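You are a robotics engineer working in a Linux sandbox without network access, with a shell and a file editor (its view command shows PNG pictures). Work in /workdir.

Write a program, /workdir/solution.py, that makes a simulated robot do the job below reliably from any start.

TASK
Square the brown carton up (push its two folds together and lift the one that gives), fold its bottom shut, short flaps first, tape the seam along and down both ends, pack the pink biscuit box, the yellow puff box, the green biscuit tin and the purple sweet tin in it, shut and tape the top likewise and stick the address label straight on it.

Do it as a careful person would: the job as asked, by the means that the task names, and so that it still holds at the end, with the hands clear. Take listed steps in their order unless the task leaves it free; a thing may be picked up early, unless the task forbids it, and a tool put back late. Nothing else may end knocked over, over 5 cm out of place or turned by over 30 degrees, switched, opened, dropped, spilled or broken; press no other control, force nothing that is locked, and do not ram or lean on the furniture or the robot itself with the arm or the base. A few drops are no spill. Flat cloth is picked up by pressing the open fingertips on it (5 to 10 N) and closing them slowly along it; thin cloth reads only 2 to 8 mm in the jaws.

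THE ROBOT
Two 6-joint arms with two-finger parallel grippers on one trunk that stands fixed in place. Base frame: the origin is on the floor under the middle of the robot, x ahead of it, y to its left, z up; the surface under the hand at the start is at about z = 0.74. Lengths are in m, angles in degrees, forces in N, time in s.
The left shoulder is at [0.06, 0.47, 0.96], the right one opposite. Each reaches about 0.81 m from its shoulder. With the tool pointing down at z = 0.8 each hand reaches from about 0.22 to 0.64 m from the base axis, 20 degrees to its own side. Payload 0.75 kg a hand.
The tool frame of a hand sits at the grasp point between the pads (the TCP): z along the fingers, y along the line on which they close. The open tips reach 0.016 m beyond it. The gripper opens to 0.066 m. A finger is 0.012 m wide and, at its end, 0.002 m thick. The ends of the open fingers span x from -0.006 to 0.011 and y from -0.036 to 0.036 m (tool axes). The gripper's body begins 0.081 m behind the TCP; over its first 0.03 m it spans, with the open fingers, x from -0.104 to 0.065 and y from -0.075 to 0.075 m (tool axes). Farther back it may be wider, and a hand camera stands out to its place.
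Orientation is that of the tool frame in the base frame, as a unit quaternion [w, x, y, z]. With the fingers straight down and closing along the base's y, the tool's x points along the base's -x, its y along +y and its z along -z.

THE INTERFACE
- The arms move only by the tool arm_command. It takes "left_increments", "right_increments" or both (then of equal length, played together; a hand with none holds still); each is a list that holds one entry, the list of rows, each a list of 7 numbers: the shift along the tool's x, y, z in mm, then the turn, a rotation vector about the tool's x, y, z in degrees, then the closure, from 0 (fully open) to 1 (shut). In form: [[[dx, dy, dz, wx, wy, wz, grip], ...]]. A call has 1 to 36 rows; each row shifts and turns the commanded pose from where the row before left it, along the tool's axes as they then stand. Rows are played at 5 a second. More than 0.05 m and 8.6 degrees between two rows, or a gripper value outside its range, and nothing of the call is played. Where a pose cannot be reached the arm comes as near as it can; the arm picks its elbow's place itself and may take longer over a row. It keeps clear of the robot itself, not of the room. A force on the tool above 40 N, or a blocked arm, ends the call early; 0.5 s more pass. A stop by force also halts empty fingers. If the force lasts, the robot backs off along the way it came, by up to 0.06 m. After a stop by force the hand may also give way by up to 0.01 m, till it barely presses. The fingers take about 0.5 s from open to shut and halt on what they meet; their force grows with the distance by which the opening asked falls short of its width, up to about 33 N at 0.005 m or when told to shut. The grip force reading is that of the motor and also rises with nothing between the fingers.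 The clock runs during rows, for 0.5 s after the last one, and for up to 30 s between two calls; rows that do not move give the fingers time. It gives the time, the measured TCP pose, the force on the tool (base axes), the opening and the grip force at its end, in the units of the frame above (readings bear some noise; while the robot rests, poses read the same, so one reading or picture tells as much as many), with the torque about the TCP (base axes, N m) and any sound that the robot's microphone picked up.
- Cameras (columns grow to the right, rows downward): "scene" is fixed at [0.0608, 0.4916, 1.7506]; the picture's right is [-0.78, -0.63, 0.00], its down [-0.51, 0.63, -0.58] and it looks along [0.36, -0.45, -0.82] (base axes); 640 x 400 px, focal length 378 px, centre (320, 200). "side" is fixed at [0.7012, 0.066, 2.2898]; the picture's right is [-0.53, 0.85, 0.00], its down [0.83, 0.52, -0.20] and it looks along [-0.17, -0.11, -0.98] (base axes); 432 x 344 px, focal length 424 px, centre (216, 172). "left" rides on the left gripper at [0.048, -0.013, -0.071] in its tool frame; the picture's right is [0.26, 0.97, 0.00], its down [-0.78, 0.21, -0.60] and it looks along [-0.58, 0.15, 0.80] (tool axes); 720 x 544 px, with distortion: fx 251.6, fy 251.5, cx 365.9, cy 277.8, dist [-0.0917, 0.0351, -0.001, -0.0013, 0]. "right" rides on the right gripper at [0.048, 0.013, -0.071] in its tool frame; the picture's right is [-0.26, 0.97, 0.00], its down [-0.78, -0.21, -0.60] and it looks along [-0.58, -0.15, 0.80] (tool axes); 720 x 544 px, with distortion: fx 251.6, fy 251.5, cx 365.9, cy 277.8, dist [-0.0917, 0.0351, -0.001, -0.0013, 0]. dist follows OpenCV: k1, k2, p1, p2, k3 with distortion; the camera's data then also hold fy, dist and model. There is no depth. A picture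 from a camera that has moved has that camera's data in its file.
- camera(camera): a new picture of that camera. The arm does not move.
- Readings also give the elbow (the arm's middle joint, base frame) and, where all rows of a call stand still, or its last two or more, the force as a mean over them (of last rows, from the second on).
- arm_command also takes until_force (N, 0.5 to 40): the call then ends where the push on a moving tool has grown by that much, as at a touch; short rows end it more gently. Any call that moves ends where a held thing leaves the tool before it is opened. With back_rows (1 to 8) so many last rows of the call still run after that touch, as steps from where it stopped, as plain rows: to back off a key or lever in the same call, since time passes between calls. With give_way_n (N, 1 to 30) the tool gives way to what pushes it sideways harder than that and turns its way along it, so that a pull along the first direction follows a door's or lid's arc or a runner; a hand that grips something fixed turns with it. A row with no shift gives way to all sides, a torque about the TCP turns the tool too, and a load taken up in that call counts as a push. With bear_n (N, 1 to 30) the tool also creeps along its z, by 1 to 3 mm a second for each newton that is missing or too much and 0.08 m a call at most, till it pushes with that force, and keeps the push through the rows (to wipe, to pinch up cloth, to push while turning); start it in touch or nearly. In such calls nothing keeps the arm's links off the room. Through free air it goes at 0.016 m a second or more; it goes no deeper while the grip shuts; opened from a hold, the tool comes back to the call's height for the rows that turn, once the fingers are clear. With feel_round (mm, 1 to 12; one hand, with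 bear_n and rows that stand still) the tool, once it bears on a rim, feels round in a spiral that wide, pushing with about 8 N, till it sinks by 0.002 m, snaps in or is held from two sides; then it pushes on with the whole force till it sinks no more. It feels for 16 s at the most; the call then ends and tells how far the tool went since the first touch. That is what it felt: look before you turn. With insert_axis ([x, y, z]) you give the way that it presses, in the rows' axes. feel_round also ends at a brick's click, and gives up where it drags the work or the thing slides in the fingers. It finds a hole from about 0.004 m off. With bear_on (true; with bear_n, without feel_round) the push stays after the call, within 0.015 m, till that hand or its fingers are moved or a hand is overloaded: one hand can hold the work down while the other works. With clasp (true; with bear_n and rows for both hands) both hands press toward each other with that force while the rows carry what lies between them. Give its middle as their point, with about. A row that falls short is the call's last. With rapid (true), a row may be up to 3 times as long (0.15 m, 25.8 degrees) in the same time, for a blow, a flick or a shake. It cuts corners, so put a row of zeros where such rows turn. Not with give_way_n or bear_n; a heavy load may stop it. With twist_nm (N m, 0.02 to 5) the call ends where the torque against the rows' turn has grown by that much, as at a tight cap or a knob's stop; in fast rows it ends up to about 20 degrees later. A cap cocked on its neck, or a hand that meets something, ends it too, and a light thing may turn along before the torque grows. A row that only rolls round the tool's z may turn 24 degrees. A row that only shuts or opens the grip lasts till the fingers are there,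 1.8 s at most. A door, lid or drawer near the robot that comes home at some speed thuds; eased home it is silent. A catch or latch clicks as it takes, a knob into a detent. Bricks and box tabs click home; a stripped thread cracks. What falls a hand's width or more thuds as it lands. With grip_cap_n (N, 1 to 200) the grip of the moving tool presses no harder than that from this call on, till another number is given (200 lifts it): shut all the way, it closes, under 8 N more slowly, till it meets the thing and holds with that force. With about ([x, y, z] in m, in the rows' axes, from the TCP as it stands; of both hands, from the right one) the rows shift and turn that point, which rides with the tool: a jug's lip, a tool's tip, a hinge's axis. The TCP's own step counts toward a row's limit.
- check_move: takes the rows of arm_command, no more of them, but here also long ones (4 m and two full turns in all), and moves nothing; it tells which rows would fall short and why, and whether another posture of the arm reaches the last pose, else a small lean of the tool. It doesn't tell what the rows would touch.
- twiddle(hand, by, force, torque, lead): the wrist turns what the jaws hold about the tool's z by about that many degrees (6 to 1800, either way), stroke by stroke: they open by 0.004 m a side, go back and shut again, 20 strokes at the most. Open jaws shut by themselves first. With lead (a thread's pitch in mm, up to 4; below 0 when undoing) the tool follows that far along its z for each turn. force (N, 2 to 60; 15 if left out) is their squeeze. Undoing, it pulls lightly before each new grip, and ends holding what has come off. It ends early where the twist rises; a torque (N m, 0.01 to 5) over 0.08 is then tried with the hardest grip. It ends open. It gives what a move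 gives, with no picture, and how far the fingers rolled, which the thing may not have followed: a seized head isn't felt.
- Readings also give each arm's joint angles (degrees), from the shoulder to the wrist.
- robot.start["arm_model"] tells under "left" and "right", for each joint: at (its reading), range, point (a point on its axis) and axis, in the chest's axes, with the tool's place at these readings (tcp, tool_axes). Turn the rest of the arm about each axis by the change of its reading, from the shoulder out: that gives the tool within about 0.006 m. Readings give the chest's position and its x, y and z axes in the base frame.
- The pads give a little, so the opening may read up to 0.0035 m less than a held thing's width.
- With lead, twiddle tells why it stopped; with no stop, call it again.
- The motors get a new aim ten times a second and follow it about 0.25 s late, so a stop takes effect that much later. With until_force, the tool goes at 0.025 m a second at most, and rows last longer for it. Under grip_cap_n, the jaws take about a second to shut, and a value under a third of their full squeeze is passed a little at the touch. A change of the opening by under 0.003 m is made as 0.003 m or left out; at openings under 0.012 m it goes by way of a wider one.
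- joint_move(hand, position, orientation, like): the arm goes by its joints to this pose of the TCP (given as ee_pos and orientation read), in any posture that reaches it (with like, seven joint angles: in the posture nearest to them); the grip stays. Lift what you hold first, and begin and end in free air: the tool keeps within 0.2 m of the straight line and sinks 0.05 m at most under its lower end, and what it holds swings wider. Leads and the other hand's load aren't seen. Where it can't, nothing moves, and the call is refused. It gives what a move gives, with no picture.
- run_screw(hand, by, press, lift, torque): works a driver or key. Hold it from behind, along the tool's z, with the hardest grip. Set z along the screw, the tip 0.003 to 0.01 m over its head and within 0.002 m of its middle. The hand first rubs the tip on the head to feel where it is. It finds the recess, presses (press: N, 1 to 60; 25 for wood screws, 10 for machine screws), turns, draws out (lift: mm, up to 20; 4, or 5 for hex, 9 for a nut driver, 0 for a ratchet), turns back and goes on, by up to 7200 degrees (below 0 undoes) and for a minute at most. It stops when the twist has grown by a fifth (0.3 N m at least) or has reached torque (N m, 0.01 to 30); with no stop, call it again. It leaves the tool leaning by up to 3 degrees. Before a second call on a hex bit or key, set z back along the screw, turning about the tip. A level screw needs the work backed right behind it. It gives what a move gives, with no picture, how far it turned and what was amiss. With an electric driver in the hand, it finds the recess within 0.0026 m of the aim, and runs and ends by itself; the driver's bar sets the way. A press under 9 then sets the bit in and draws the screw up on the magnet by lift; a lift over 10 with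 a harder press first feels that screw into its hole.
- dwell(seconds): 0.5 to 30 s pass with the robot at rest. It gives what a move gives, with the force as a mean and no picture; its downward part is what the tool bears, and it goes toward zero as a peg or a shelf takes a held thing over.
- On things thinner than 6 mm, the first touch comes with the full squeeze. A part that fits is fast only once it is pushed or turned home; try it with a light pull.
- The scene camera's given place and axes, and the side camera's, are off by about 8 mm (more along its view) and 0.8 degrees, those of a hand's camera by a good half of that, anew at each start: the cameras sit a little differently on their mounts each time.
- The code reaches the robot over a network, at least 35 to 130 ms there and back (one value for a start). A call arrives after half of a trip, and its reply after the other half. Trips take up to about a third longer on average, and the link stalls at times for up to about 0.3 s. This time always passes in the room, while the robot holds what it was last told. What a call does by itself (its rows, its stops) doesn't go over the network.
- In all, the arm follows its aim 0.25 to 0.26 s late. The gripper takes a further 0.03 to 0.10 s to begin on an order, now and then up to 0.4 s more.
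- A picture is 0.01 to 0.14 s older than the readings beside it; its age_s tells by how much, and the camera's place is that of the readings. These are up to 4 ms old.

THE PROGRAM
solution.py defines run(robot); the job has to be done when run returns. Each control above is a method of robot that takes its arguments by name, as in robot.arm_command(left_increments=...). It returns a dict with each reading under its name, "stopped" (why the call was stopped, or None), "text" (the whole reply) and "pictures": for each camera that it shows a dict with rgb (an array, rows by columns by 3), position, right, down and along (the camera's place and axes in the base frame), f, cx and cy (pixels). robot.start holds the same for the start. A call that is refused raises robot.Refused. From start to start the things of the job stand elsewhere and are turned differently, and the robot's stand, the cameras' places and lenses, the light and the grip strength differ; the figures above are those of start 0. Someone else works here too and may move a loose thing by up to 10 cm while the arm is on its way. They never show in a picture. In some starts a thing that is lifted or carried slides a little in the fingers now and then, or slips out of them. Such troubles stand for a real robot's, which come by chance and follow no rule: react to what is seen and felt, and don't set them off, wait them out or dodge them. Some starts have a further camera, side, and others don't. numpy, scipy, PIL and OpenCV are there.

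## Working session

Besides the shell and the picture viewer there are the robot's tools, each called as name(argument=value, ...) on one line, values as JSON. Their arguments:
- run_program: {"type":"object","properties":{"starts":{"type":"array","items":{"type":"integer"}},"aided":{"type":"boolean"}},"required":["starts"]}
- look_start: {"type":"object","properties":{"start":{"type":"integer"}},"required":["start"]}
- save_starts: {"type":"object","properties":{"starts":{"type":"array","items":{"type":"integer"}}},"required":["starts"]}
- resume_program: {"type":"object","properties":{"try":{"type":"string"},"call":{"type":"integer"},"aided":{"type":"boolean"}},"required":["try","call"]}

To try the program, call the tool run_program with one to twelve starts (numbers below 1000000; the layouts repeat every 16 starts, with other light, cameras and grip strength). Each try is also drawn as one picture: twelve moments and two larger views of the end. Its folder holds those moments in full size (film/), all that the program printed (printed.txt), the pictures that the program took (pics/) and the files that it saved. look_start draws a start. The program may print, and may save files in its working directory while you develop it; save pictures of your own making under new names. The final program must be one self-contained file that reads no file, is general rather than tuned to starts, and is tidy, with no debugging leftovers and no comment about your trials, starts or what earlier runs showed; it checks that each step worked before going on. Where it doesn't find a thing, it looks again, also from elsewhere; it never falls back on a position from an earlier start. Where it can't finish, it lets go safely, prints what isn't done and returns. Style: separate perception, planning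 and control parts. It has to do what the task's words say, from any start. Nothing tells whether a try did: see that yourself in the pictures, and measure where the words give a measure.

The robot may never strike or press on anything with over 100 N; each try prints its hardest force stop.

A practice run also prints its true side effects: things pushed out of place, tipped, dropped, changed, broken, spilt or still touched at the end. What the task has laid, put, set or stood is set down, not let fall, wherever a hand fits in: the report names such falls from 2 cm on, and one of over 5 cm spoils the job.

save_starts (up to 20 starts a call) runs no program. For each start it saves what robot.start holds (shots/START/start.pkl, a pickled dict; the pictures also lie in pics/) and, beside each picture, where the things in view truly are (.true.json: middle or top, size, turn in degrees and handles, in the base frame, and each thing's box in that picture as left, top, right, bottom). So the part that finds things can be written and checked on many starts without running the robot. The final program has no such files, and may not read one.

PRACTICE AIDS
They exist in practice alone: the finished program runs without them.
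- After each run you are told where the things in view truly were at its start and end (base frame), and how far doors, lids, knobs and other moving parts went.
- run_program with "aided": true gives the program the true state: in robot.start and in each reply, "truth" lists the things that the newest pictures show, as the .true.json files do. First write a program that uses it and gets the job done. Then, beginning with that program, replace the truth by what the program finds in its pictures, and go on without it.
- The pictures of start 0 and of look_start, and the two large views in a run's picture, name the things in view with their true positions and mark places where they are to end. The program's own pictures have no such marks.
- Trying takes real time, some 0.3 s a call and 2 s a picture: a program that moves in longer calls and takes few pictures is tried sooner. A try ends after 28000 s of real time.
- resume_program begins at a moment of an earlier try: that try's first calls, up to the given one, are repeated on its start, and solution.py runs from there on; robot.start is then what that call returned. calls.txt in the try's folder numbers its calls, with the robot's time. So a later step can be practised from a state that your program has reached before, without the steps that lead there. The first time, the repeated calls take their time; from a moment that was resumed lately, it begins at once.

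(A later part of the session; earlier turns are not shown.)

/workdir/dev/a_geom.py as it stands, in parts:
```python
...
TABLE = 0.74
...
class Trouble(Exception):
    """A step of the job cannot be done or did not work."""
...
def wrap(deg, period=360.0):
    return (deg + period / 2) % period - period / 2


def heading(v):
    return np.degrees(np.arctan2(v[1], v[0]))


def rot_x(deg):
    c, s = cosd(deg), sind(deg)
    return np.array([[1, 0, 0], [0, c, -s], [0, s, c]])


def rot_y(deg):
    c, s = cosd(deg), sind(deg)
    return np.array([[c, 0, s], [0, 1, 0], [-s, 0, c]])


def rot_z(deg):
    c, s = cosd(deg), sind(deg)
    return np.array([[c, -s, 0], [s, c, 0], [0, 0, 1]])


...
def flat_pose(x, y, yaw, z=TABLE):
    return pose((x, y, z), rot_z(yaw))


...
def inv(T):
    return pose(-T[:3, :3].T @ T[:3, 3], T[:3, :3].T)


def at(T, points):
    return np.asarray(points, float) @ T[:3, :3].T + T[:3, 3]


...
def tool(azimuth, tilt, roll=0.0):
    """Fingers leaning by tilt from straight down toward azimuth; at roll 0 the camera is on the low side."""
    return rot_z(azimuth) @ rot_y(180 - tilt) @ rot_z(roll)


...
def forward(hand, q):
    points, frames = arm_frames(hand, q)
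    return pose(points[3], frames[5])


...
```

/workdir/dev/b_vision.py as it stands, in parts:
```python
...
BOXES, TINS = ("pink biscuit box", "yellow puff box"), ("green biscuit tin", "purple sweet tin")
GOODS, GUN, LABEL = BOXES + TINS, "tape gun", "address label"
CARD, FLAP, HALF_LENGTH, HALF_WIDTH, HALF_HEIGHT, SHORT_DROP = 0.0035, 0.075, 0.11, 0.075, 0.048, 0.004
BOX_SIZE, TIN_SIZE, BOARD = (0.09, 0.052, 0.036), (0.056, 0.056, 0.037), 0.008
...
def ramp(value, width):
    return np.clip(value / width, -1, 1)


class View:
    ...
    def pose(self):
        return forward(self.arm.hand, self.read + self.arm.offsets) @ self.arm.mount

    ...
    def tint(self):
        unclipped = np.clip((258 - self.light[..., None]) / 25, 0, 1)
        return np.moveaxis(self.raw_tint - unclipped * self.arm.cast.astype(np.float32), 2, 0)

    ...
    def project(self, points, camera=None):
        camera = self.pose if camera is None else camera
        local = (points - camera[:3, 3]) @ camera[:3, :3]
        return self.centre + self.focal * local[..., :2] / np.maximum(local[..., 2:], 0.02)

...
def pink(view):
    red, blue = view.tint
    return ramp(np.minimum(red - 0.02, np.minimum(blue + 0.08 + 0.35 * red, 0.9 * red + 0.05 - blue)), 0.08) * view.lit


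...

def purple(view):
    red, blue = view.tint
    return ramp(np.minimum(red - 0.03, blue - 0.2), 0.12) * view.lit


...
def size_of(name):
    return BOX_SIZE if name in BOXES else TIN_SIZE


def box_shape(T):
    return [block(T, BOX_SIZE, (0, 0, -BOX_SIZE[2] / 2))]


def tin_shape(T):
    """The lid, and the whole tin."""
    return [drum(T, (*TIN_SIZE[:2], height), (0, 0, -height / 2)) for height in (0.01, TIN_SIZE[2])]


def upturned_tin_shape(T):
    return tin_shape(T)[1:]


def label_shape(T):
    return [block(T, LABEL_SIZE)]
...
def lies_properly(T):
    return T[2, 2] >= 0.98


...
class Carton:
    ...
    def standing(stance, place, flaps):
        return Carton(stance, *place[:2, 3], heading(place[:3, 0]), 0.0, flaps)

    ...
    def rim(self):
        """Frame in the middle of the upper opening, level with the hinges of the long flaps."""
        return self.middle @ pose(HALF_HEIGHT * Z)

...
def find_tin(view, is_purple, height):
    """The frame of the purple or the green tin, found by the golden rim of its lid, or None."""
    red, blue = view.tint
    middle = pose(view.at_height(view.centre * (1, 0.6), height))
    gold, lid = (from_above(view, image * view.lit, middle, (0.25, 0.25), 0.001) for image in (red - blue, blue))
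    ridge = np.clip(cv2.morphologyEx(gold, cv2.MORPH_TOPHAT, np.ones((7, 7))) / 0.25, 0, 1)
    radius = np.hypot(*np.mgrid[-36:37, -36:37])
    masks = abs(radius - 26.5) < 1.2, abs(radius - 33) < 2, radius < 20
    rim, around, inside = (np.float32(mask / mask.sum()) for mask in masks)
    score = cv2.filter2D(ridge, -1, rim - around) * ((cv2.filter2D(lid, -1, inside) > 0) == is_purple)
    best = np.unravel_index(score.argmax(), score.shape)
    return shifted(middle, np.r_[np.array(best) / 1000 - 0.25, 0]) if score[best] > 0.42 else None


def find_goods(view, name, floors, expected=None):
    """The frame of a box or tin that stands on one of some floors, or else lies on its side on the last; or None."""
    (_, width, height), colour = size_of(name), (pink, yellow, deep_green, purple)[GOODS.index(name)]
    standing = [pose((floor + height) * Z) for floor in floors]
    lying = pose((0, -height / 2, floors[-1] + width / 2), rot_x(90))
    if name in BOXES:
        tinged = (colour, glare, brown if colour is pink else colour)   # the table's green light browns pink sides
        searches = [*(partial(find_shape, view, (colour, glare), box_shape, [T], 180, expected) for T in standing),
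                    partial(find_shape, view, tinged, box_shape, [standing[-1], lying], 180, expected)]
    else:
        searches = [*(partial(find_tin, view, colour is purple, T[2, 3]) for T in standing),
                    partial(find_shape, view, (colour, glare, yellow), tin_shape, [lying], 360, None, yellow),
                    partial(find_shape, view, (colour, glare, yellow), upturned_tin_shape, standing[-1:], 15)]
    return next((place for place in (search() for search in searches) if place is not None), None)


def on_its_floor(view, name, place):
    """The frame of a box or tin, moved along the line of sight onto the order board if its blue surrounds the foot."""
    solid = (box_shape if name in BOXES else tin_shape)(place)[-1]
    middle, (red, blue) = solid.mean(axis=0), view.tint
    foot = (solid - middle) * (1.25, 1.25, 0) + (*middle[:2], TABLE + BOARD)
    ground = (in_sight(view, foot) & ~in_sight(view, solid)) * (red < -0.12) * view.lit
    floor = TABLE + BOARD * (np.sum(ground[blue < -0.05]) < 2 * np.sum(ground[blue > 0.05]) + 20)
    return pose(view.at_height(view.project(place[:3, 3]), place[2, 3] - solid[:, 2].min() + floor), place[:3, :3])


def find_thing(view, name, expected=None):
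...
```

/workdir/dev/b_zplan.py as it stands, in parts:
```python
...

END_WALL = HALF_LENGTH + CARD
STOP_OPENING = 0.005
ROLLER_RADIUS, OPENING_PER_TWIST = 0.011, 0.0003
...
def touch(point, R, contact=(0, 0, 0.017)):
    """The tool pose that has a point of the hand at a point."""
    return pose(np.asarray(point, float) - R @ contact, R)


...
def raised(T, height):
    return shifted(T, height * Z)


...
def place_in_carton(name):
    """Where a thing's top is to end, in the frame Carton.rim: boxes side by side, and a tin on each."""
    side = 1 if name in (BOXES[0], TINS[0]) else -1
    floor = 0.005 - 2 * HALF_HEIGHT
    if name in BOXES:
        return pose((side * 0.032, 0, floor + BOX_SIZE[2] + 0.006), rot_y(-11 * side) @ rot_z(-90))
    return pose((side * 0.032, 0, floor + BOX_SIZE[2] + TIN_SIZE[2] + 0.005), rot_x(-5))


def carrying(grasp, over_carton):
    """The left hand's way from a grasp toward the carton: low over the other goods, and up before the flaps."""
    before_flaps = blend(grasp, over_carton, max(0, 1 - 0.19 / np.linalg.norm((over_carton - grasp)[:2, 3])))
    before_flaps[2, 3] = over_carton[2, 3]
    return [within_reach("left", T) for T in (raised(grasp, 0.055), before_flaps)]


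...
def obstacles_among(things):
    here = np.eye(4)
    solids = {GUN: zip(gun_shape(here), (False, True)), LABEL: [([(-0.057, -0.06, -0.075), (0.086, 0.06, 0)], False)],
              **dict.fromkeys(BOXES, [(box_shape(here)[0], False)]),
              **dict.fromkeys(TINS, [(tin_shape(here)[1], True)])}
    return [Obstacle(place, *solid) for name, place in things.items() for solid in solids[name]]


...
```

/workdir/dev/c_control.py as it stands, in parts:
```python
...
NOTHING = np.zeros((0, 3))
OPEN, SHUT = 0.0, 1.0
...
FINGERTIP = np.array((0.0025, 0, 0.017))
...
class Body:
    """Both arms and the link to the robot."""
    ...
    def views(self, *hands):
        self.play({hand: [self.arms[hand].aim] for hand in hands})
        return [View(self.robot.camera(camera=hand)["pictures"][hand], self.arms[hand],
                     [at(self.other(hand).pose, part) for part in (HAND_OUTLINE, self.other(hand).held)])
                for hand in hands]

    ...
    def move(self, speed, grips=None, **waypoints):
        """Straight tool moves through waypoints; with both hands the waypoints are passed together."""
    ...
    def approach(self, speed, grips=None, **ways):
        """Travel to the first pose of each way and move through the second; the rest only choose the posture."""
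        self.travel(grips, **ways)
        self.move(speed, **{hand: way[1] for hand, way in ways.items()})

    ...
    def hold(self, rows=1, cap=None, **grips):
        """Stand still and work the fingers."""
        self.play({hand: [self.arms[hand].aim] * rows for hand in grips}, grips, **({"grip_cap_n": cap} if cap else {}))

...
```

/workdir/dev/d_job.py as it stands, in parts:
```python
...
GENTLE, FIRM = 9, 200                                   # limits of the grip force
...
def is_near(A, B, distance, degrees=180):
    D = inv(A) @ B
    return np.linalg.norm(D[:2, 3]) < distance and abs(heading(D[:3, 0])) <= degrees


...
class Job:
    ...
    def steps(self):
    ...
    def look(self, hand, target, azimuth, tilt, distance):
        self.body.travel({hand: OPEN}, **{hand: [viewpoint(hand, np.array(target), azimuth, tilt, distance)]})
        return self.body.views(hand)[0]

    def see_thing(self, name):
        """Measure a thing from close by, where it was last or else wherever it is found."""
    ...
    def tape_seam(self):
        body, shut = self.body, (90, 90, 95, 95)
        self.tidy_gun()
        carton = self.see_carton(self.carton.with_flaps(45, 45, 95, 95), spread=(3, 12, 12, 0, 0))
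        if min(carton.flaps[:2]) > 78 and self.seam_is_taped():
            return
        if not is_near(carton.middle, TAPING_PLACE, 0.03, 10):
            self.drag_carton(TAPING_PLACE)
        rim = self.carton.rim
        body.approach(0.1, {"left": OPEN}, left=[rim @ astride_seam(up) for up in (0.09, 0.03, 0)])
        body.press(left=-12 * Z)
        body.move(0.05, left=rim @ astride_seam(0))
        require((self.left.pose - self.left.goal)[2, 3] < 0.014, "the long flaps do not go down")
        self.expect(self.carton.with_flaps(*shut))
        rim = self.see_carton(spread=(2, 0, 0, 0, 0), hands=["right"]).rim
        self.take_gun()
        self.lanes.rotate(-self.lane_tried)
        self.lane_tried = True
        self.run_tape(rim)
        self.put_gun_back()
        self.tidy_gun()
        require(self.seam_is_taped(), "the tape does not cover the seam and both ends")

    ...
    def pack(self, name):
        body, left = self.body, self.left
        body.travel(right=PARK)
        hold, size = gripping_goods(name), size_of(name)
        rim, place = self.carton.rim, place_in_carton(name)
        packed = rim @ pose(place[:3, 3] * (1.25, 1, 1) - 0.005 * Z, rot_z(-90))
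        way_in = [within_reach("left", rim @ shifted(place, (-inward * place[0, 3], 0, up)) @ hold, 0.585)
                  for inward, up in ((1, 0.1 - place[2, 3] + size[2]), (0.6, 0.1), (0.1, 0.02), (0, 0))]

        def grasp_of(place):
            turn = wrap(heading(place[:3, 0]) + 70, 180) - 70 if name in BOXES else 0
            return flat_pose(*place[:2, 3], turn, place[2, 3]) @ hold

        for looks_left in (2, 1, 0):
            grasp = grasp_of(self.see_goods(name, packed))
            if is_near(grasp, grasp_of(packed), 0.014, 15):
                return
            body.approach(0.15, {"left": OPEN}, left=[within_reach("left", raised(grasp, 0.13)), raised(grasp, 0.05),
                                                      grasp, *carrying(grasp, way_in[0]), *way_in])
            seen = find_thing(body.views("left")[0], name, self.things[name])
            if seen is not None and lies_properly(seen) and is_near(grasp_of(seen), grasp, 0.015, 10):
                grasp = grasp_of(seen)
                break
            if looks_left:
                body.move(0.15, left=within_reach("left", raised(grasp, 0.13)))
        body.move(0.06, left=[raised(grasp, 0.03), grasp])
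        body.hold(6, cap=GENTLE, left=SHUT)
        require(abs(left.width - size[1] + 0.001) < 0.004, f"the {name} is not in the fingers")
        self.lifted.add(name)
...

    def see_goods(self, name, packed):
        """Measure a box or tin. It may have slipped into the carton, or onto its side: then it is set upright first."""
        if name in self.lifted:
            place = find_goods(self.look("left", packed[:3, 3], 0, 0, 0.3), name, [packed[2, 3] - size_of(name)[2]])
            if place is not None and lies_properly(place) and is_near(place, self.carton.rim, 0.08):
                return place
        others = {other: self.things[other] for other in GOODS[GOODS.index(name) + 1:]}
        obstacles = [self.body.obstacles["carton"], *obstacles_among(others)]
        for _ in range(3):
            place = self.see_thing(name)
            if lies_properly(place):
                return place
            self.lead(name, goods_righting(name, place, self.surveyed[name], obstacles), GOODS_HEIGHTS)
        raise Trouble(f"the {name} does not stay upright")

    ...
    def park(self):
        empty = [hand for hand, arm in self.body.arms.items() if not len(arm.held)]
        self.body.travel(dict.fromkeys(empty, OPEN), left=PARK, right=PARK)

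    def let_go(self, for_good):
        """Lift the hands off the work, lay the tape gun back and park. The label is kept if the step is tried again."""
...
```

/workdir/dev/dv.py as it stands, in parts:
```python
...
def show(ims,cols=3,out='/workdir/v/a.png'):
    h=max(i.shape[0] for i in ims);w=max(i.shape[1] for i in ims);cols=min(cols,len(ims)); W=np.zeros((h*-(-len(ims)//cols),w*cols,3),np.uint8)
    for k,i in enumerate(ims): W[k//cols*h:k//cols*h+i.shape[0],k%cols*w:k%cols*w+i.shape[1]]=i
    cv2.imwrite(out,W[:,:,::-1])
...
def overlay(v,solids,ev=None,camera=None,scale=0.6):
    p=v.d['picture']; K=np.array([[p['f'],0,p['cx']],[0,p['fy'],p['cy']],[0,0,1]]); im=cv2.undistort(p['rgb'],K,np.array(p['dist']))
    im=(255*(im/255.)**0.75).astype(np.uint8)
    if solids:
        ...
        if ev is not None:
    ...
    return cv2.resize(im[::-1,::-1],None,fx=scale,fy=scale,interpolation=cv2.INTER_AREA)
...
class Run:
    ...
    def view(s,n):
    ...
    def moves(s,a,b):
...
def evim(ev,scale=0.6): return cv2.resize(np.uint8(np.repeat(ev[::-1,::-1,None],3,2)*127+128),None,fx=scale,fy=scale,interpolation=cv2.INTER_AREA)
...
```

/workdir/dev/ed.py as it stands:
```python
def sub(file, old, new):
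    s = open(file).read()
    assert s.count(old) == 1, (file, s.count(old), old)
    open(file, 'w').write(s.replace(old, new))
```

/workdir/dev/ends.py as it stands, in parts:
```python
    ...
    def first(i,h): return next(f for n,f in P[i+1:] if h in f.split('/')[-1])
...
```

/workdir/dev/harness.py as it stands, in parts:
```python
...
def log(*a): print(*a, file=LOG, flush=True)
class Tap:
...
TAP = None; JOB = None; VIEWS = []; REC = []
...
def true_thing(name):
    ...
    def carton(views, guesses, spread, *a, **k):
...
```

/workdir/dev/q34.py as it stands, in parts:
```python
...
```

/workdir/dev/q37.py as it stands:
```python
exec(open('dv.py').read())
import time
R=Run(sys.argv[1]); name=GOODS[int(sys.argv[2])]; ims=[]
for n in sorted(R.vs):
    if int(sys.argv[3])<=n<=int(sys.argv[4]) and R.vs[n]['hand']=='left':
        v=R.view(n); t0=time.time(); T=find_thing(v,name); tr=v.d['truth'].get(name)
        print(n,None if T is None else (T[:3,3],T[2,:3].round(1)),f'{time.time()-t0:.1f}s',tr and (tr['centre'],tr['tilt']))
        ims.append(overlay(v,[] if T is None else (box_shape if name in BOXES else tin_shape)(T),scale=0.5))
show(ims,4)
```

View /workdir/v/a.png

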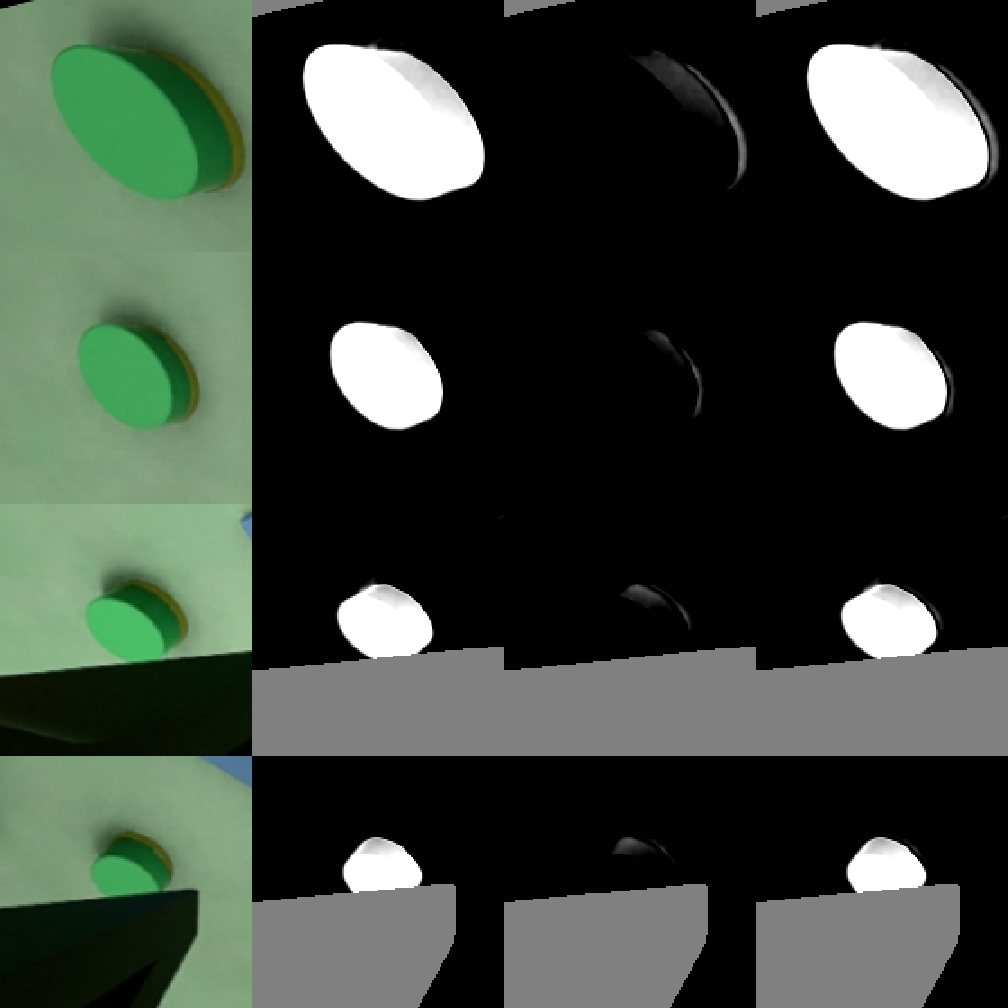

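```bash
cd /workdir/dev; cat > /tmp/p.py <<'E'
from ed import sub
sub('b_vision.py','''def purple(view):''','''def golden(view):
    red, blue = view.tint
    return ramp(np.minimum(red + 0.58, -0.6 - blue), 0.12) * view.lit


def purple(view):''')
sub('b_vision.py','''(colour, glare, yellow), tin_shape, [lying], 360, None, yellow),
                    partial(find_shape, view, (colour, glare, yellow), upturned''','''(colour, glare, golden), tin_shape, [lying], 360, None, yellow),
                    partial(find_shape, view, (colour, glare, golden), upturned''')
E
PYTHONPATH=. python3 /tmp/p.py; python3 q37.py 138 2 620 650; python3 q34.py '12[37]_'; python3 q36.py 137 138
```

```text
620 None 0.3s ([0.506, 0.213, 0.807], 83)
623 (array([0.565, 0.134, 0.777]), array([0., 0., 1.])) 0.4s ([0.506, 0.213, 0.807], 83)
626 (array([0.565, 0.134, 0.777]), array([0., 0., 1.])) 0.3s ([0.506, 0.213, 0.807], 83)
629 None 0.3s ([0.506, 0.213, 0.807], 83)
632 None 0.4s ([0.506, 0.213, 0.807], 83)
635 (array([0.566, 0.133, 0.777]), array([0., 0., 1.])) 0.3s ([0.506, 0.213, 0.807], 83)
638 None 0.3s ([0.506, 0.213, 0.807], 83)
641 None 0.3s ([0.506, 0.213, 0.807], 83)
644 None 0.3s ([0.506, 0.213, 0.807], 83)
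647 None 0.3s ([0.506, 0.213, 0.807], 83)
650 (array([0.564, 0.133, 0.777]), array([0., 0., 1.])) 0.3s ([0.506, 0.213, 0.807], 83)
123 216 112 pink b ('none', 'board') (array([0.291, 0.352, 0.784]), 1) None
127 219 106 green  ('none', 'board') (array([0.46 , 0.388, 0.785]), 0) None
127 236 392 purple ('none', 'board') (array([0.461, 0.38 , 0.785]), 0) None
127 236 395 purple ('none', 'board') (array([0.46 , 0.381, 0.785]), 0) None
Counter({('old', 'board'): 242, ('none', 'none'): 20, ('none', 'board'): 4}) 28.71326446533203
138 560 green  FAR [0.398 0.177 0.767] True [0.582, 0.34, 0.766] 0 cam [-0.198 -0.104  0.122]
138 623 green  FAR [0.565 0.134 0.759] True [0.506, 0.213, 0.807] 83 cam [-0.01   0.127  0.221]
138 626 green  FAR [0.565 0.134 0.759] True [0.506, 0.213, 0.807] 83 cam [-0.015  0.128  0.311]
138 635 green  FAR [0.566 0.133 0.759] True [0.506, 0.213, 0.807] 83 cam [-0.159  0.159  0.294]
138 650 green  FAR [0.564 0.133 0.759] True [0.506, 0.213, 0.807] 83 cam [-0.093  0.189  0.245]
[(('flat', 'gn', 'FAR'), 1), (('flat', 'gn', 'none'), 7), (('flat', 'gn', 'ok'), 9), (('flat', 'pn', 'none'), 8), (('flat', 'pn', 'ok'), 11), (('flat', 'px', 'none'), 5), (('flat', 'px', 'ok'), 19), (('flat', 'yx', 'none'), 18), (('flat', 'yx', 'ok'), 12), (('side', 'gn', 'FAR'), 4), (('side', 'gn', 'none'), 8)] 18.716366052627563
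```

```bash
cd /workdir/dev; cat > q38.py <<'E'
exec(open('dv.py').read())
ims=[]
for d,n,k in (('138',560,2),('127_start219',106,2),('127_start236',392,3),('127_start236',395,3)):
    R=Run(d); v=R.view(n); name=GOODS[k]; T=find_thing(v,name)
    print([find_tin(v,k==3,h) is not None for h in (0.785,0.777)])
    ims+=[overlay(v,tin_shape(T),scale=0.5),evim((deep_green,purple)[k-2](v),0.5)]
show(ims,4)
E
python3 q38.py
```

```text
[True, True]
[False, True]
[False, True]
[False, True]
```

View /workdir/v/a.png

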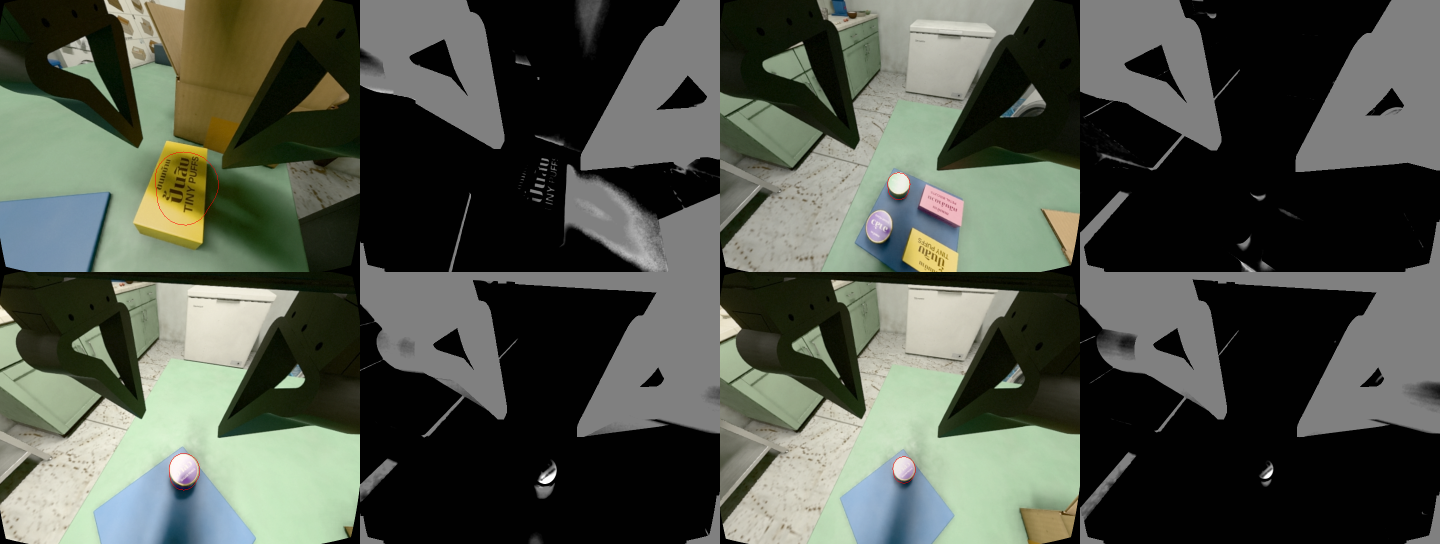

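```bash
cd /workdir/dev; cat > /tmp/p.py <<'E'
from ed import sub
sub('b_vision.py','''    score = cv2.filter2D(ridge, -1, rim - around) * ((cv2.filter2D(lid, -1, inside) > 0) == is_purple)
''','''    lid_fits = ((cv2.filter2D(lid, -1, inside) > 0) == is_purple) & (cv2.filter2D(gold, -1, inside) < 0.4)
    score = cv2.filter2D(ridge, -1, rim - around) * lid_fits
''')
E
PYTHONPATH=. python3 /tmp/p.py; python3 q34.py '1(1[0-9]|2[0-7])_'; python3 q36.py 137 138; sed -n 1,12p ../runs/135_start408/log.txt | cut -c1-150; grep -n "> pack" ../runs/135_start40[68]/log.txt
```

```text
123 216 112 pink b ('none', 'board') (array([0.291, 0.352, 0.784]), 1) None
127 219 106 green  ('none', 'board') (array([0.46 , 0.388, 0.785]), 0) None
127 236 392 purple ('none', 'board') (array([0.461, 0.38 , 0.785]), 0) None
127 236 395 purple ('none', 'board') (array([0.46 , 0.381, 0.785]), 0) None
Counter({('old', 'board'): 361, ('none', 'none'): 26, ('none', 'board'): 4}) 40.69149374961853
138 623 green  FAR [0.565 0.134 0.759] True [0.506, 0.213, 0.807] 83 cam [-0.01   0.127  0.221]
138 626 green  FAR [0.565 0.134 0.759] True [0.506, 0.213, 0.807] 83 cam [-0.015  0.128  0.311]
138 635 green  FAR [0.566 0.133 0.759] True [0.506, 0.213, 0.807] 83 cam [-0.159  0.159  0.294]
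138 650 green  FAR [0.564 0.133 0.759] True [0.506, 0.213, 0.807] 83 cam [-0.093  0.189  0.245]
[(('flat', 'gn', 'none'), 8), (('flat', 'gn', 'ok'), 9), (('flat', 'pn', 'none'), 8), (('flat', 'pn', 'ok'), 11), (('flat', 'px', 'none'), 5), (('flat', 'px', 'ok'), 19), (('flat', 'yx', 'none'), 18), (('flat', 'yx', 'ok'), 12), (('side', 'gn', 'FAR'), 4), (('side', 'gn', 'none'), 8)] 19.369835138320923
  > calibrate  call 0 t=0
  > survey  call 102 t=148
    thing 106 pink biscuit box None true [0.287, 0.351, 0.766] yaw 0.0 tilt 0
    thing 106 yellow puff box None true [0.288, 0.447, 0.766] yaw 0.0 tilt 0
    thing 106 green biscuit tin (array([0.4  , 0.355, 0.785]), 0, [0, 1]) true [0.395, 0.351, 0.766] yaw 0.0 tilt 0
    thing 106 purple sweet tin (array([0.4  , 0.45 , 0.785]), 0, [0, 1]) true [0.396, 0.447, 0.766] yaw 0.0 tilt 0
    thing 109 pink biscuit box (array([0.292, 0.354, 0.784]), 0, [0, 1]) true [0.287, 0.351, 0.766] yaw 0.0 tilt 0
    thing 109 yellow puff box (array([0.291, 0.451, 0.784]), 0, [0, 1]) true [0.288, 0.447, 0.766] yaw 0.0 tilt 0
    thing 113 tape gun (array([ 0.374, -0.369,  0.769]), 10, [0, 1]) true [0.36, -0.37, 0.769] yaw 10.0 tilt 0
    thing 113 address label (array([ 0.57 , -0.339,  0.815]), 1, [0, 1]) true [0.558, -0.341, 0.815] yaw -89.0 tilt 0
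  > square_up  call 113 t=157
    carton [116, 117] ('lying', [0.387, -0.036], [30, 87, 0, 0, 0, 0]) (270, 0, 100) 0.4s | mid [ 0.38  -0.039  0.746] yaw 30.0 tilt 0 bbf=0 btf=0 bw=
../runs/135_start406/log.txt:60:  > pack pink biscuit box call 332 t=547
../runs/135_start406/log.txt:71:  > pack pink biscuit box call 354 t=584
../runs/135_start406/log.txt:85:  > pack pink biscuit box call 389 t=629
../runs/135_start406/log.txt:94:  > pack pink biscuit box call 409 t=661
../runs/135_start406/log.txt:105:  > pack yellow puff box call 430 t=693
../runs/135_start406/log.txt:116:  > pack yellow puff box call 452 t=728
../runs/135_start406/log.txt:133:  > pack yellow puff box call 493 t=769
../runs/135_start406/log.txt:150:  > pack yellow puff box call 534 t=811
../runs/135_start406/log.txt:169:  > pack green biscuit tin call 576 t=853
../runs/135_start406/log.txt:178:  > pack green biscuit tin call 596 t=878
../runs/135_start406/log.txt:190:  > pack green biscuit tin call 621 t=911
../runs/135_start406/log.txt:207:  > pack green biscuit tin call 662 t=953
../runs/135_start406/log.txt:226:  > pack purple sweet tin call 704 t=995
../runs/135_start406/log.txt:237:  > pack purple sweet tin call 726 t=1023
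../runs/135_start406/log.txt:254:  > pack purple sweet tin call 767 t=1065
../runs/135_start406/log.txt:271:  > pack purple sweet tin call 808 t=1107
../runs/135_start408/log.txt:109:  > pack pink biscuit box call 442 t=704
../runs/135_start408/log.txt:119:  > pack pink biscuit box call 464 t=734
../runs/135_start408/log.txt:130:  > pack pink biscuit box call 490 t=768
../runs/135_start408/log.txt:136:  > pack yellow puff box call 512 t=797
../runs/135_start408/log.txt:147:  > pack yellow puff box call 534 t=826
../runs/135_start408/log.txt:158:  > pack yellow puff box call 559 t=860
../runs/135_start408/log.txt:175:  > pack yellow puff box call 600 t=899
../runs/135_start408/log.txt:194:  > pack green biscuit tin call 642 t=938
../runs/135_start408/log.txt:205:  > pack green biscuit tin call 664 t=964
../runs/135_start408/log.txt:216:  > pack green biscuit tin call 690 t=996
../runs/135_start408/log.txt:227:  > pack green biscuit tin call 714 t=1020
../runs/135_start408/log.txt:246:  > pack purple sweet tin call 756 t=1061
../runs/135_start408/log.txt:257:  > pack purple sweet tin call 778 t=1087
../runs/135_start408/log.txt:271:  > pack purple sweet tin call 813 t=1128
../runs/135_start408/log.txt:288:  > pack purple sweet tin call 854 t=1167
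```

```bash
cd /workdir/dev; grep -h "DROP\|TOPPLE\|LANDED\|^END\|FAILED" ../runs/135_start406/log.txt ../runs/135_start408/log.txt ../runs/137_start406/log.txt | sed -E 's/ (biscuit|puff|sweet) (box|tin)//g; s/0\./\./g; s/, / /g; s/ +/ /g' | awk '{k=$3$5$6$7; if ($1=="LANDED" && k==p) next; p=k; print}'
```

```text
DROP [.443 .171 .954]
LANDED pink true [.448 .169 .758] yaw 47.0 tilt 0 in rim [ .08 .192 -.081]
LANDED pink true [.449 .165 .758] yaw 52.0 tilt 0 in rim [ .081 .188 -.081]
FAILED pink
END pink true [.449 .165 .758] yaw 52.0 tilt 0 in rim [ .081 .188 -.081]
DROP [.406 .185 .958]
LANDED yellow true [.389 .188 .766] yaw 55.0 tilt 90 in rim [ .022 .213 -.073]
FAILED yellow
END yellow true [.389 .188 .766] yaw 55.0 tilt 90 in rim [ .022 .213 -.073]
LANDED green true [.507 .309 .766] yaw 32.0 tilt 0 in rim [ .143 .331 -.073]
DROP [ .378 -.027 .955]
LANDED green true [.382 -.032 .762] yaw 32.0 tilt 0 in rim [ .009 -.007 -.077]
FAILED green
END green true [.382 -.032 .762] yaw 32.0 tilt 0 in rim [ .009 -.007 -.077]
DROP [.461 .219 .942]
LANDED purple true [.471 .237 .775] yaw -26.0 tilt 87 in rim [ .105 .26 -.064]
FAILED purple
END purple true [.471 .237 .775] yaw -26.0 tilt 87 in rim [ .105 .26 -.064]
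DROP [.335 .17 .972]
LANDED pink true [.334 .177 .758] yaw -36.0 tilt 0 in rim [-.039 .197 -.081]
DROP [ .389 -.019 .862]
LANDED pink true [.389 -.025 .765] yaw -91.0 tilt 0 in rim [ .016 -.005 -.074]
END pink true [.4 -.02 .765] yaw -92.0 tilt 0 in rim [ .027 -. -.074]
DROP [.333 .216 .951]
LANDED yellow true [.321 .208 .758] yaw -47.0 tilt 0 in rim [-.052 .228 -.081]
DROP [ .365 -.016 .91 ]
LANDED yellow true [.326 -.029 .765] yaw -92.0 tilt 0 in rim [-.047 -.009 -.074]
FAILED yellow
END yellow true [.326 -.029 .765] yaw -92.0 tilt 0 in rim [-.047 -.009 -.074]
DROP [.385 .193 .957]
LANDED green true [.379 .174 .758] yaw .0 tilt 0 in rim [ .006 .194 -.081]
DROP [ .393 -.019 .872]
LANDED green true [.393 -.026 .802] yaw .0 tilt 0 in rim [ .02 -.006 -.036]
LANDED green true [.4 -.036 .802] yaw .0 tilt 0 in rim [ .027 -.016 -.036]
FAILED green
END green true [.4 -.036 .802] yaw .0 tilt 0 in rim [ .027 -.016 -.036]
DROP [.386 .196 .962]
LANDED purple true [.382 .181 .758] yaw .0 tilt 0 in rim [ .009 .201 -.081]
DROP [ .363 -.019 .912]
LANDED purple true [.337 -.026 .811] yaw -58.0 tilt 88 in rim [-.036 -.006 -.027]
FAILED purple
END purple true [.337 -.026 .811] yaw -58.0 tilt 88 in rim [-.036 -.006 -.027]
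DROP [.444 .172 .955]
LANDED 355 pink true [.45 .17 .758] yaw 47.0 tilt 0 in rim [ .082 .193 -.081]
LANDED 386 pink true [.499 .209 .763] yaw 39.0 tilt 10 in rim [ .132 .231 -.076]
TOPPLE [.486 .212 .84 ]
LANDED 418 pink true [.534 .172 .758] yaw -127.0 tilt 0 in rim [ .166 .193 -.081]
LANDED 439 pink true [.567 .098 .758] yaw -129.0 tilt 0 in rim [ .197 .118 -.081]
LANDED 463 pink true [.584 .085 .758] yaw -128.0 tilt 0 in rim [ .214 .105 -.081]
FAILED pink
```

```bash
cd /workdir/dev; cat > /tmp/p.py <<'E'
from ed import sub
# perception
sub('b_vision.py','''def upturned_tin_shape(T):
    return tin_shape(T)[1:]


''','''def goods_shape(name, T):
    return (box_shape if name in BOXES else tin_shape)(T)[-1:]


''')
sub('b_vision.py','''    """The frame of a box or tin that stands on one of some floors, or else lies on its side on the last; or None."""
''','''    """The frame of a box or tin on one of some floors, or None. It may lie on its side, or upside down."""
''')
sub('b_vision.py','''    lying = pose((0, -height / 2, floors[-1] + width / 2), rot_x(90))
''','''    lying = [pose((0, -height / 2, floor + width / 2), rot_x(90)) for floor in floors]
''')
sub('b_vision.py','''                    partial(find_shape, view, tinged, box_shape, [standing[-1], lying], 180, expected)]
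''','''                    partial(find_shape, view, tinged, box_shape, [standing[-1], lying[-1]], 180, expected)]
''')
sub('b_vision.py','''                    partial(find_shape, view, (colour, glare, golden), tin_shape, [lying], 360, None, yellow),
                    partial(find_shape, view, (colour, glare, golden), upturned_tin_shape, standing[-1:], 15)]
''','''                    partial(find_shape, view, (colour, glare, golden), tin_shape, lying[::-1], 360, None, yellow),
                    partial(find_shape, view, (colour, glare, golden), partial(goods_shape, name), standing[::-1], 15)]
''')
sub('b_vision.py','''    solid = (box_shape if name in BOXES else tin_shape)(place)[-1]
''','''    solid, = goods_shape(name, place)
''')
# planning
sub('b_zplan.py','''def carrying(grasp, over_carton):''','''def is_stowed(name, place):
    """Whether a thing lies in the carton, other than flat where the next one is to go."""
    x, y, _ = goods_shape(name, place)[0].T
    in_the_way = np.min(x * np.sign(place_in_carton(name)[0, 3])) < -0.003 and abs(y.mean()) < 0.06
    return is_inside(place) and not (in_the_way and lies_properly(place))


def is_inside(place):
    return np.all(np.abs(place[:2, 3]) < (HALF_WIDTH, HALF_LENGTH))


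def carrying(grasp, over_carton):''')
sub('b_zplan.py','''              **dict.fromkeys(BOXES, [(box_shape(here)[0], False)]),
              **dict.fromkeys(TINS, [(tin_shape(here)[1], True)])}
''','''              **{name: [(*goods_shape(name, here), name in TINS)] for name in GOODS}}
''')
# job
sub('d_job.py','''        rim, place = self.carton.rim, place_in_carton(name)
        packed = rim @ pose(place[:3, 3] * (1.25, 1, 1) - 0.005 * Z, rot_z(-90))
''','''        rim, place = self.carton.rim, place_in_carton(name)
''')
sub('d_job.py','''        def grasp_of(place):
            turn = wrap(heading(place[:3, 0]) + 70, 180) - 70 if name in BOXES else 0
            return flat_pose(*place[:2, 3], turn, place[2, 3]) @ hold

        for looks_left in (2, 1, 0):
            grasp = grasp_of(self.see_goods(name, packed))
            if is_near(grasp, grasp_of(packed), 0.014, 15):
                return
''','''        def grasp_of(thing):
            turn = wrap(heading(thing[:3, 0]) + 70, 180) - 70 if name in BOXES else 0
            return flat_pose(*thing[:2, 3], turn, thing[2, 3]) @ hold

        for looks_left in (2, 1, 0):
            thing = self.see_goods(name)
            if is_stowed(name, inv(rim) @ thing):
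                return
            grasp = grasp_of(thing)
''')
sub('d_job.py','''            seen = find_thing(body.views("left")[0], name, self.things[name])
''','''            seen = find_goods(body.views("left")[0], name, [thing[2, 3] - size[2]], thing)
''')
sub('d_job.py','''    def see_goods(self, name, packed):''','''    def see_goods(self, name):''')
sub('d_job.py','''        if name in self.lifted:
            place = find_goods(self.look("left", packed[:3, 3], 0, 0, 0.3), name, [packed[2, 3] - size_of(name)[2]])
            if place is not None and lies_properly(place) and is_near(place, self.carton.rim, 0.08):
                return place
''','''        rim = self.carton.rim
        floors = rim[2, 3] + INNER_FLOOR + np.array([BOX_SIZE[2], 0])[name in BOXES:]
        for azimuth in (0, -50) if name in self.lifted else ():
            place = find_goods(self.look("left", (*rim[:2, 3], floors[0]), azimuth, 0, 0.33), name, floors)
            if place is not None and is_inside(inv(rim) @ place):
                return place
''')
sub('b_zplan.py','''    floor = 0.005 - 2 * HALF_HEIGHT
    if name in BOXES:
        return pose((side * 0.032, 0, floor + BOX_SIZE[2] + 0.006), rot_y(-11 * side) @ rot_z(-90))
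    return pose((side * 0.032, 0, floor + BOX_SIZE[2] + TIN_SIZE[2] + 0.005), rot_x(-5))''',
'''    if name in BOXES:
        return pose((side * 0.032, 0, INNER_FLOOR + BOX_SIZE[2] + 0.006), rot_y(-11 * side) @ rot_z(-90))
    return pose((side * 0.032, 0, INNER_FLOOR + BOX_SIZE[2] + TIN_SIZE[2] + 0.005), rot_x(-5))''')
sub('b_zplan.py','''END_WALL = HALF_LENGTH + CARD
''','''END_WALL, INNER_FLOOR = HALF_LENGTH + CARD, 0.005 - 2 * HALF_HEIGHT
''')
E
PYTHONPATH=. python3 /tmp/p.py
cat > x15.py <<'E'
def drop_goods(j, plan):
    """plan: name -> list of events: float d = open the fingers once within d of the carton's middle (negative: once that far below the rim);
    tuple (x, y, azimuth) = set the thing down turned by 90 degrees first."""
    j.surveyed = j.surveyed or dict(j.things)
    g = globals(); fg = find_goods
    def spy(view, name, floors, *a):
        T = fg(view, name, floors, *a)
        if not (len(floors) == 2 and floors[1] == TABLE): log('    goods', view.n, name, None if T is None else (T[:3, 3], round(heading(T[:3, 0])), T[2, 1:3].round().astype(int).tolist()), true_thing(name))
        return T
    g['find_goods'] = spy
    send = Body.send; todo = [None]
    def slipping(b, steps, options):
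        if len(j.left.held) and 'left' in steps and todo[0] is not None:
            P = np.array([at(inv(j.carton.rim), forward('left', s[0])[:3, 3]) for s in steps['left']]); d = todo[0]
            hit = np.hypot(P[:, 0], P[:, 1]) < d if d > 0 else (np.hypot(P[:, 0], P[:, 1]) < 0.06) & (P[:, 2] < 0.1 + d)
            if hit.any():
                k = int(np.argmax(hit)) + 1; todo[0] = None
                send(b, {h: s[:k] for h, s in steps.items()}, options); log('DROP', at(inv(j.carton.rim), j.left.pose[:3, 3]))
                j.left.held = NOTHING; j.left.aim = j.left.joints; j.left.synced = False
                b.hold(6, left=OPEN); raise Trouble('dropped')
        return send(b, steps, options)
    Body.send = slipping
    def tell(tag, name):
        TAP.camera(camera='scene'); log(tag, TAP.n, name, true_thing(name), 'in rim', at(inv(j.carton.rim), TAP.truth[name]['centre']))
    def topple(name, x, y, az):
        b = j.body; T = j.see_thing(name); G = touch(T[:3, 3] - 0.02 * Z, tool(90, -25), FINGERTIP)
        b.approach(0.1, {'left': OPEN}, left=[raised(G, 0.1), G]); b.hold(6, cap=GENTLE, left=SHUT); b.move(0.1, left=raised(G, 0.1))
        E = touch((x, y, TABLE + 0.031), tool(az, 62), FINGERTIP)
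        b.approach(0.08, left=[raised(E, 0.12), E]); b.hold(6, left=OPEN); b.move(0.08, left=raised(E, 0.12)); j.lifted.add(name); j.park(); tell('TOPPLED', name)
    for name, events in plan:
        events = list(events); fails = 0
        while fails < 3:
            try:
                if todo[0] is None and events:
                    e = events.pop(0)
                    if isinstance(e, tuple): topple(name, *e); todo[0] = events.pop(0) if events else None
                    else: todo[0] = e
                j.pack(name); break
            except (Trouble, TAP.Refused) as e:
                fails += str(e) != 'dropped'; log('  ?', e)
                with suppress(Trouble): j.let_go(False)
                tell('LANDED', name)
        else: log('FAILED', name); return
        todo[0] = None; tell('END', name)
E
(echo "RESUME='/workdir/runs/135_start406/state_332.pkl'"; cat x15.py; cat <<'E'
def EXPERIMENT(j):
    drop_goods(j, zip(GOODS, ((0.21, 0.17, 0.02), (0.22, 0.2, 0.06, -0.04), ((0.48, 0.2, -10), 0.2, 0.02), ((0.5, 0.22, 10), 0.24, 0.07))))
E
) > /tmp/x.py; ./mk /tmp/x.py; python3 q34.py '12[37]_' | tail -1
```

```text
Counter({('old', 'board'): 242, ('none', 'none'): 20, ('none', 'board'): 4}) 30.82305335998535
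```

resume_program(try="135_start406", call=332, aided=true)

```text
start 406: the program ran to its end; ended at 797 s after 173 calls; force stops 0; side effects: post lamduan was dropped, not set down; picture: runs/139_start406/film.png
truly, at the start (base frame, m): brown carton middle [0.471, 0.01, 0.742], turned -116.0 degrees; pink biscuit box middle [0.491, 0.281, 0.766], turned 33.0 degrees; brown carton inside top [0.433, 0.028, 0.818], turned -116.0 degrees; yellow puff box middle [0.439, 0.361, 0.766], turned 33.0 degrees; green biscuit tin middle [0.582, 0.34, 0.766], turned 33.0 degrees; purple sweet tin middle [0.529, 0.42, 0.766], turned 33.0 degrees; address label middle [0.673, -0.36, 0.815], turned -92.0 degrees; brown carton back bottom flap middle [0.327, -0.086, 0.751], turned to 0.0 degrees (shut 90.0, open 0.0); order board middle [0.503, 0.346, 0.744], turned 33.0 degrees; brown carton back wall middle [0.404, -0.125, 0.751], turned to 178.0 degrees (shut 90.0, open 0.0); brown carton front bottom flap middle [0.393, 0.048, 0.742], turned to 0.0 degrees (shut 90.0, open 0.0); brown carton left bottom flap middle [0.412, 0.078, 0.748], turned to 0.0 degrees (shut 90.0, open 0.0); brown carton back top flap middle [0.482, -0.163, 0.751], turned to 0.0 degrees (shut 90.0, open 0.0); brown carton left wall middle [0.486, 0.041, 0.748], turned to 2.0 degrees (shut 90.0, open 0.0); brown carton front top flap middle [0.548, -0.028, 0.742], turned to 0.0 degrees (shut 90.0, open 0.0); brown carton left top flap middle [0.56, 0.005, 0.748], turned to 0.0 degrees (shut 90.0, open 0.0)
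truly, at the end (base frame, m): brown carton middle [0.454, -0.062, 0.79], turned -100.0 degrees; pink biscuit box middle [0.392, -0.031, 0.765], turned -93.0 degrees; brown carton inside top [0.379, -0.048, 0.748], turned -100.0 degrees; yellow puff box middle [0.439, 0.361, 0.766], turned 33.0 degrees; green biscuit tin middle [0.582, 0.34, 0.766], turned 33.0 degrees; purple sweet tin middle [0.529, 0.42, 0.766], turned 33.0 degrees; address label middle [0.673, -0.36, 0.815], turned -92.0 degrees; brown carton right top flap middle [0.358, -0.162, 0.872], turned to -0.0 degrees (shut 90.0, open 0.0); blue tape gun middle [0.467, -0.375, 0.769], turned 11.0 degrees; order board middle [0.503, 0.346, 0.744], turned 33.0 degrees; brown carton right wall middle [0.358, -0.162, 0.79], turned to 87.4 degrees (shut 90.0, open 0.0); brown carton left top flap middle [0.398, 0.058, 0.872], turned to 0.2 degrees (shut 90.0, open 0.0); brown carton front top flap middle [0.474, -0.066, 0.871], turned to -31.5 degrees (shut 90.0, open 0.0); brown carton right bottom flap middle [0.364, -0.124, 0.747], turned to 92.7 degrees (shut 90.0, open 0.0); brown carton back top flap middle [0.281, -0.037, 0.869], turned to -35.3 degrees (shut 90.0, open 0.0); brown carton left wall middle [0.398, 0.059, 0.79], turned to 87.4 degrees (shut 90.0, open 0.0)
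truly, parts that move: brown carton back bottom flap turns from 90 (shut) to 0 (open) degrees: 0 at the start, 0 to 90.4 on the way, 90.2 at the end; brown carton back wall turns from 90 (shut) to 0 (open) degrees: 178 at the start, 92.6 to 178 on the way, 92.6 at the end; brown carton front bottom flap turns from 90 (shut) to 0 (open) degrees: 0 at the start, 0 to 90.4 on the way, 90.3 at the end; brown carton left bottom flap turns from 90 (shut) to 0 (open) degrees: 0 at the start, 0 to 92.3 on the way, 90 at the end; brown carton back top flap turns from 90 (shut) to 0 (open) degrees: 0 at the start, -35.5 to 0 on the way, -35.3 at the end; brown carton left wall turns from 90 (shut) to 0 (open) degrees: 2 at the start, 2 to 87.4 on the way, 87.4 at the end; brown carton front top flap turns from 90 (shut) to 0 (open) degrees: 0 at the start, -32.6 to 0 on the way, -31.5 at the end; brown carton left top flap turns from 90 (shut) to 0 (open) degrees: 0 at the start, 0 to 7.1 on the way, 0.2 at the end
```

```bash
cd /workdir/dev; ./gl 139
```

```text
139_start406/
 thing 336 pink [.491 .281 .784] 33 [0 1] true [.491 .281 .766] yaw 33.0 tilt 0
 goods 340 pink [.488 .281 .784] 33 [0 1] true [.491 .281 .766] yaw 33.0 tilt 0
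DROP [.076 .195 .116]
 ? dropped
LANDED 355 pink true [.448 .167 .758] yaw 51.0 tilt 0 in rim [ .08 .19 -.081]
 goods 359 pink None true [.448 .167 .758] yaw 51.0 tilt 0
 goods 362 pink [.442 .161 .784] 51 [0 1] true [.448 .167 .758] yaw 51.0 tilt 0
 thing 365 pink [.447 .167 .776] 51 [0 1] true [.448 .167 .758] yaw 51.0 tilt 0
 thing 368 pink [.45  .164 .776] 53 [0 1] true [.448 .167 .758] yaw 51.0 tilt 0
 goods 372 pink [.445 .166 .776] 51 [0 1] true [.448 .167 .758] yaw 51.0 tilt 0
 TROUBLE 374 the pink is not in the fingers ['pack' 2025 'require' 1490]
 ? the pink is not in the fingers
 ! 375 614.9 left hand out of reach approached as far as the arm can: row 1 row 1: the arm can't take that pose from this posture; short by .0 m an
 TROUBLE 375 out of reach ['let_go' 2164 'hold' 1444 'play' 1347]
LANDED 376 pink true [.476 .146 .758] yaw 5.0 tilt 0 in rim [ .107 .169 -.081]
 goods 381 pink None true [.476 .146 .758] yaw 5.0 tilt 0
 goods 384 pink [.469 .14  .784] 51 [0 1] true [.476 .146 .758] yaw 5.0 tilt 0
 thing 387 pink [.476 .146 .776] 51 [0 1] true [.476 .146 .758] yaw 5.0 tilt 0
 goods 391 pink [.472 .145 .776] 50 [0 1] true [.476 .146 .758] yaw 5.0 tilt 0
 TROUBLE 393 the pink is not in the fingers ['pack' 2025 'require' 1490]
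 ? the pink is not in the fingers
 ! 394 648.1 left hand out of reach approached as far as the arm can: row 1 row 1: the arm can't take that pose from this posture; short by .0 m an
 TROUBLE 394 out of reach ['let_go' 2164 'hold' 1444 'play' 1347]
LANDED 395 pink true [.501 .125 .758] yaw 52.0 tilt 0 in rim [ .132 .147 -.081]
 goods 401 pink None true [.501 .125 .758] yaw 52.0 tilt 0
 thing 407 pink [.5  .124 .776] 52 [0 1] true [.501 .125 .758] yaw 52.0 tilt 0
 goods 411 pink [.497 .124 .776] 51 [0 1] true [.501 .125 .758] yaw 52.0 tilt 0
DROP [.108 .124 .133]
 ! 415 683.6 heard: thud
 ? dropped
LANDED 426 pink true [.459 .143 .758] yaw -32.0 tilt 180 in rim [ .09 .166 -.081]
 goods 430 pink None true [.459 .143 .758] yaw -32.0 tilt 180
 goods 433 pink [.453 .138 .784] -32 [0 1] true [.459 .143 .758] yaw -32.0 tilt 180
 thing 436 pink [.459 .142 .776] -32 [0 1] true [.459 .143 .758] yaw -32.0 tilt 180
 goods 440 pink [.459 .142 .776] -32 [0 1] true [.459 .143 .758] yaw -32.0 tilt 180
DROP [-.001 . .134]
 ! 444 728.4 heard: thud
 ? dropped
LANDED 455 pink true [.392 -.031 .765] yaw -93.0 tilt 177 in rim [ .019 -.006 -.074]
 goods 459 pink None true [.392 -.031 .765] yaw -93.0 tilt 177
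 thing 465 pink None true [.392 -.031 .765] yaw -93.0 tilt 177
 TROUBLE 495 the pink is not seen ['see_goods' 2048 'see_thing' 1580]
 ? the pink is not seen
LANDED 505 pink true [.392 -.031 .765] yaw -93.0 tilt 177 in rim [ .019 -.006 -.074]
FAILED pink
end 505 796.7 mid [ .378 -.052 .79 ] yaw -1.0 tilt 90 bbf~90 btf=-35 fbf~90 ftf=-32 lbf~90 lw=87 rbf=93 
```

```bash
cd /workdir/dev; cat > q38.py <<'E'
exec(open('dv.py').read())
ims=[]; R=Run('139')
for n in (459,462):
    v=R.view(n)
    ims+=[overlay(v,[],scale=0.6),evim(pink(v),0.6)]
    c=v.project(np.array((0.392,-0.031,0.783))).astype(int); print(v.tint[:,c[1],c[0]], v.light[c[1],c[0]], v.tint[:,c[1]+60,c[0]])
show(ims,2); R.moves(369,376)
E
python3 q38.py
```

```text
[0.357 0.073] 197.95758 [ 0.503 -1.405]
[0.41 0.08] 182.1325 [ 0.492 -1.485]
369 602 ('pack', 2015)  | l [0.449 0.165 0.904] e[-1 -1 -3] P[0 0 0] w0.0656
370 604 ('pack', 2015)  | l [0.45  0.165 0.827] e[ 0  0 -1] P[0 0 0] w0.0656
371 604 ('pack', 2017)  | l [0.45  0.165 0.826] e[ 0  0 -1] P[0 0 0] w0.0656
373 606 ('pack', 2023)  | l [0.449 0.16  0.791] e[ 3 -7 14] P[0 0 0] w0.0656
374 613 ('pack', 2024)  | l [0.45  0.159 0.791] e[ 5 -8 14] P[0 0 0] w0.0
375 615 ('let_go', 2164) out of reach | l [0.45  0.158 0.792] e[0 0 0] P[0 0 0] w0.0141
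```

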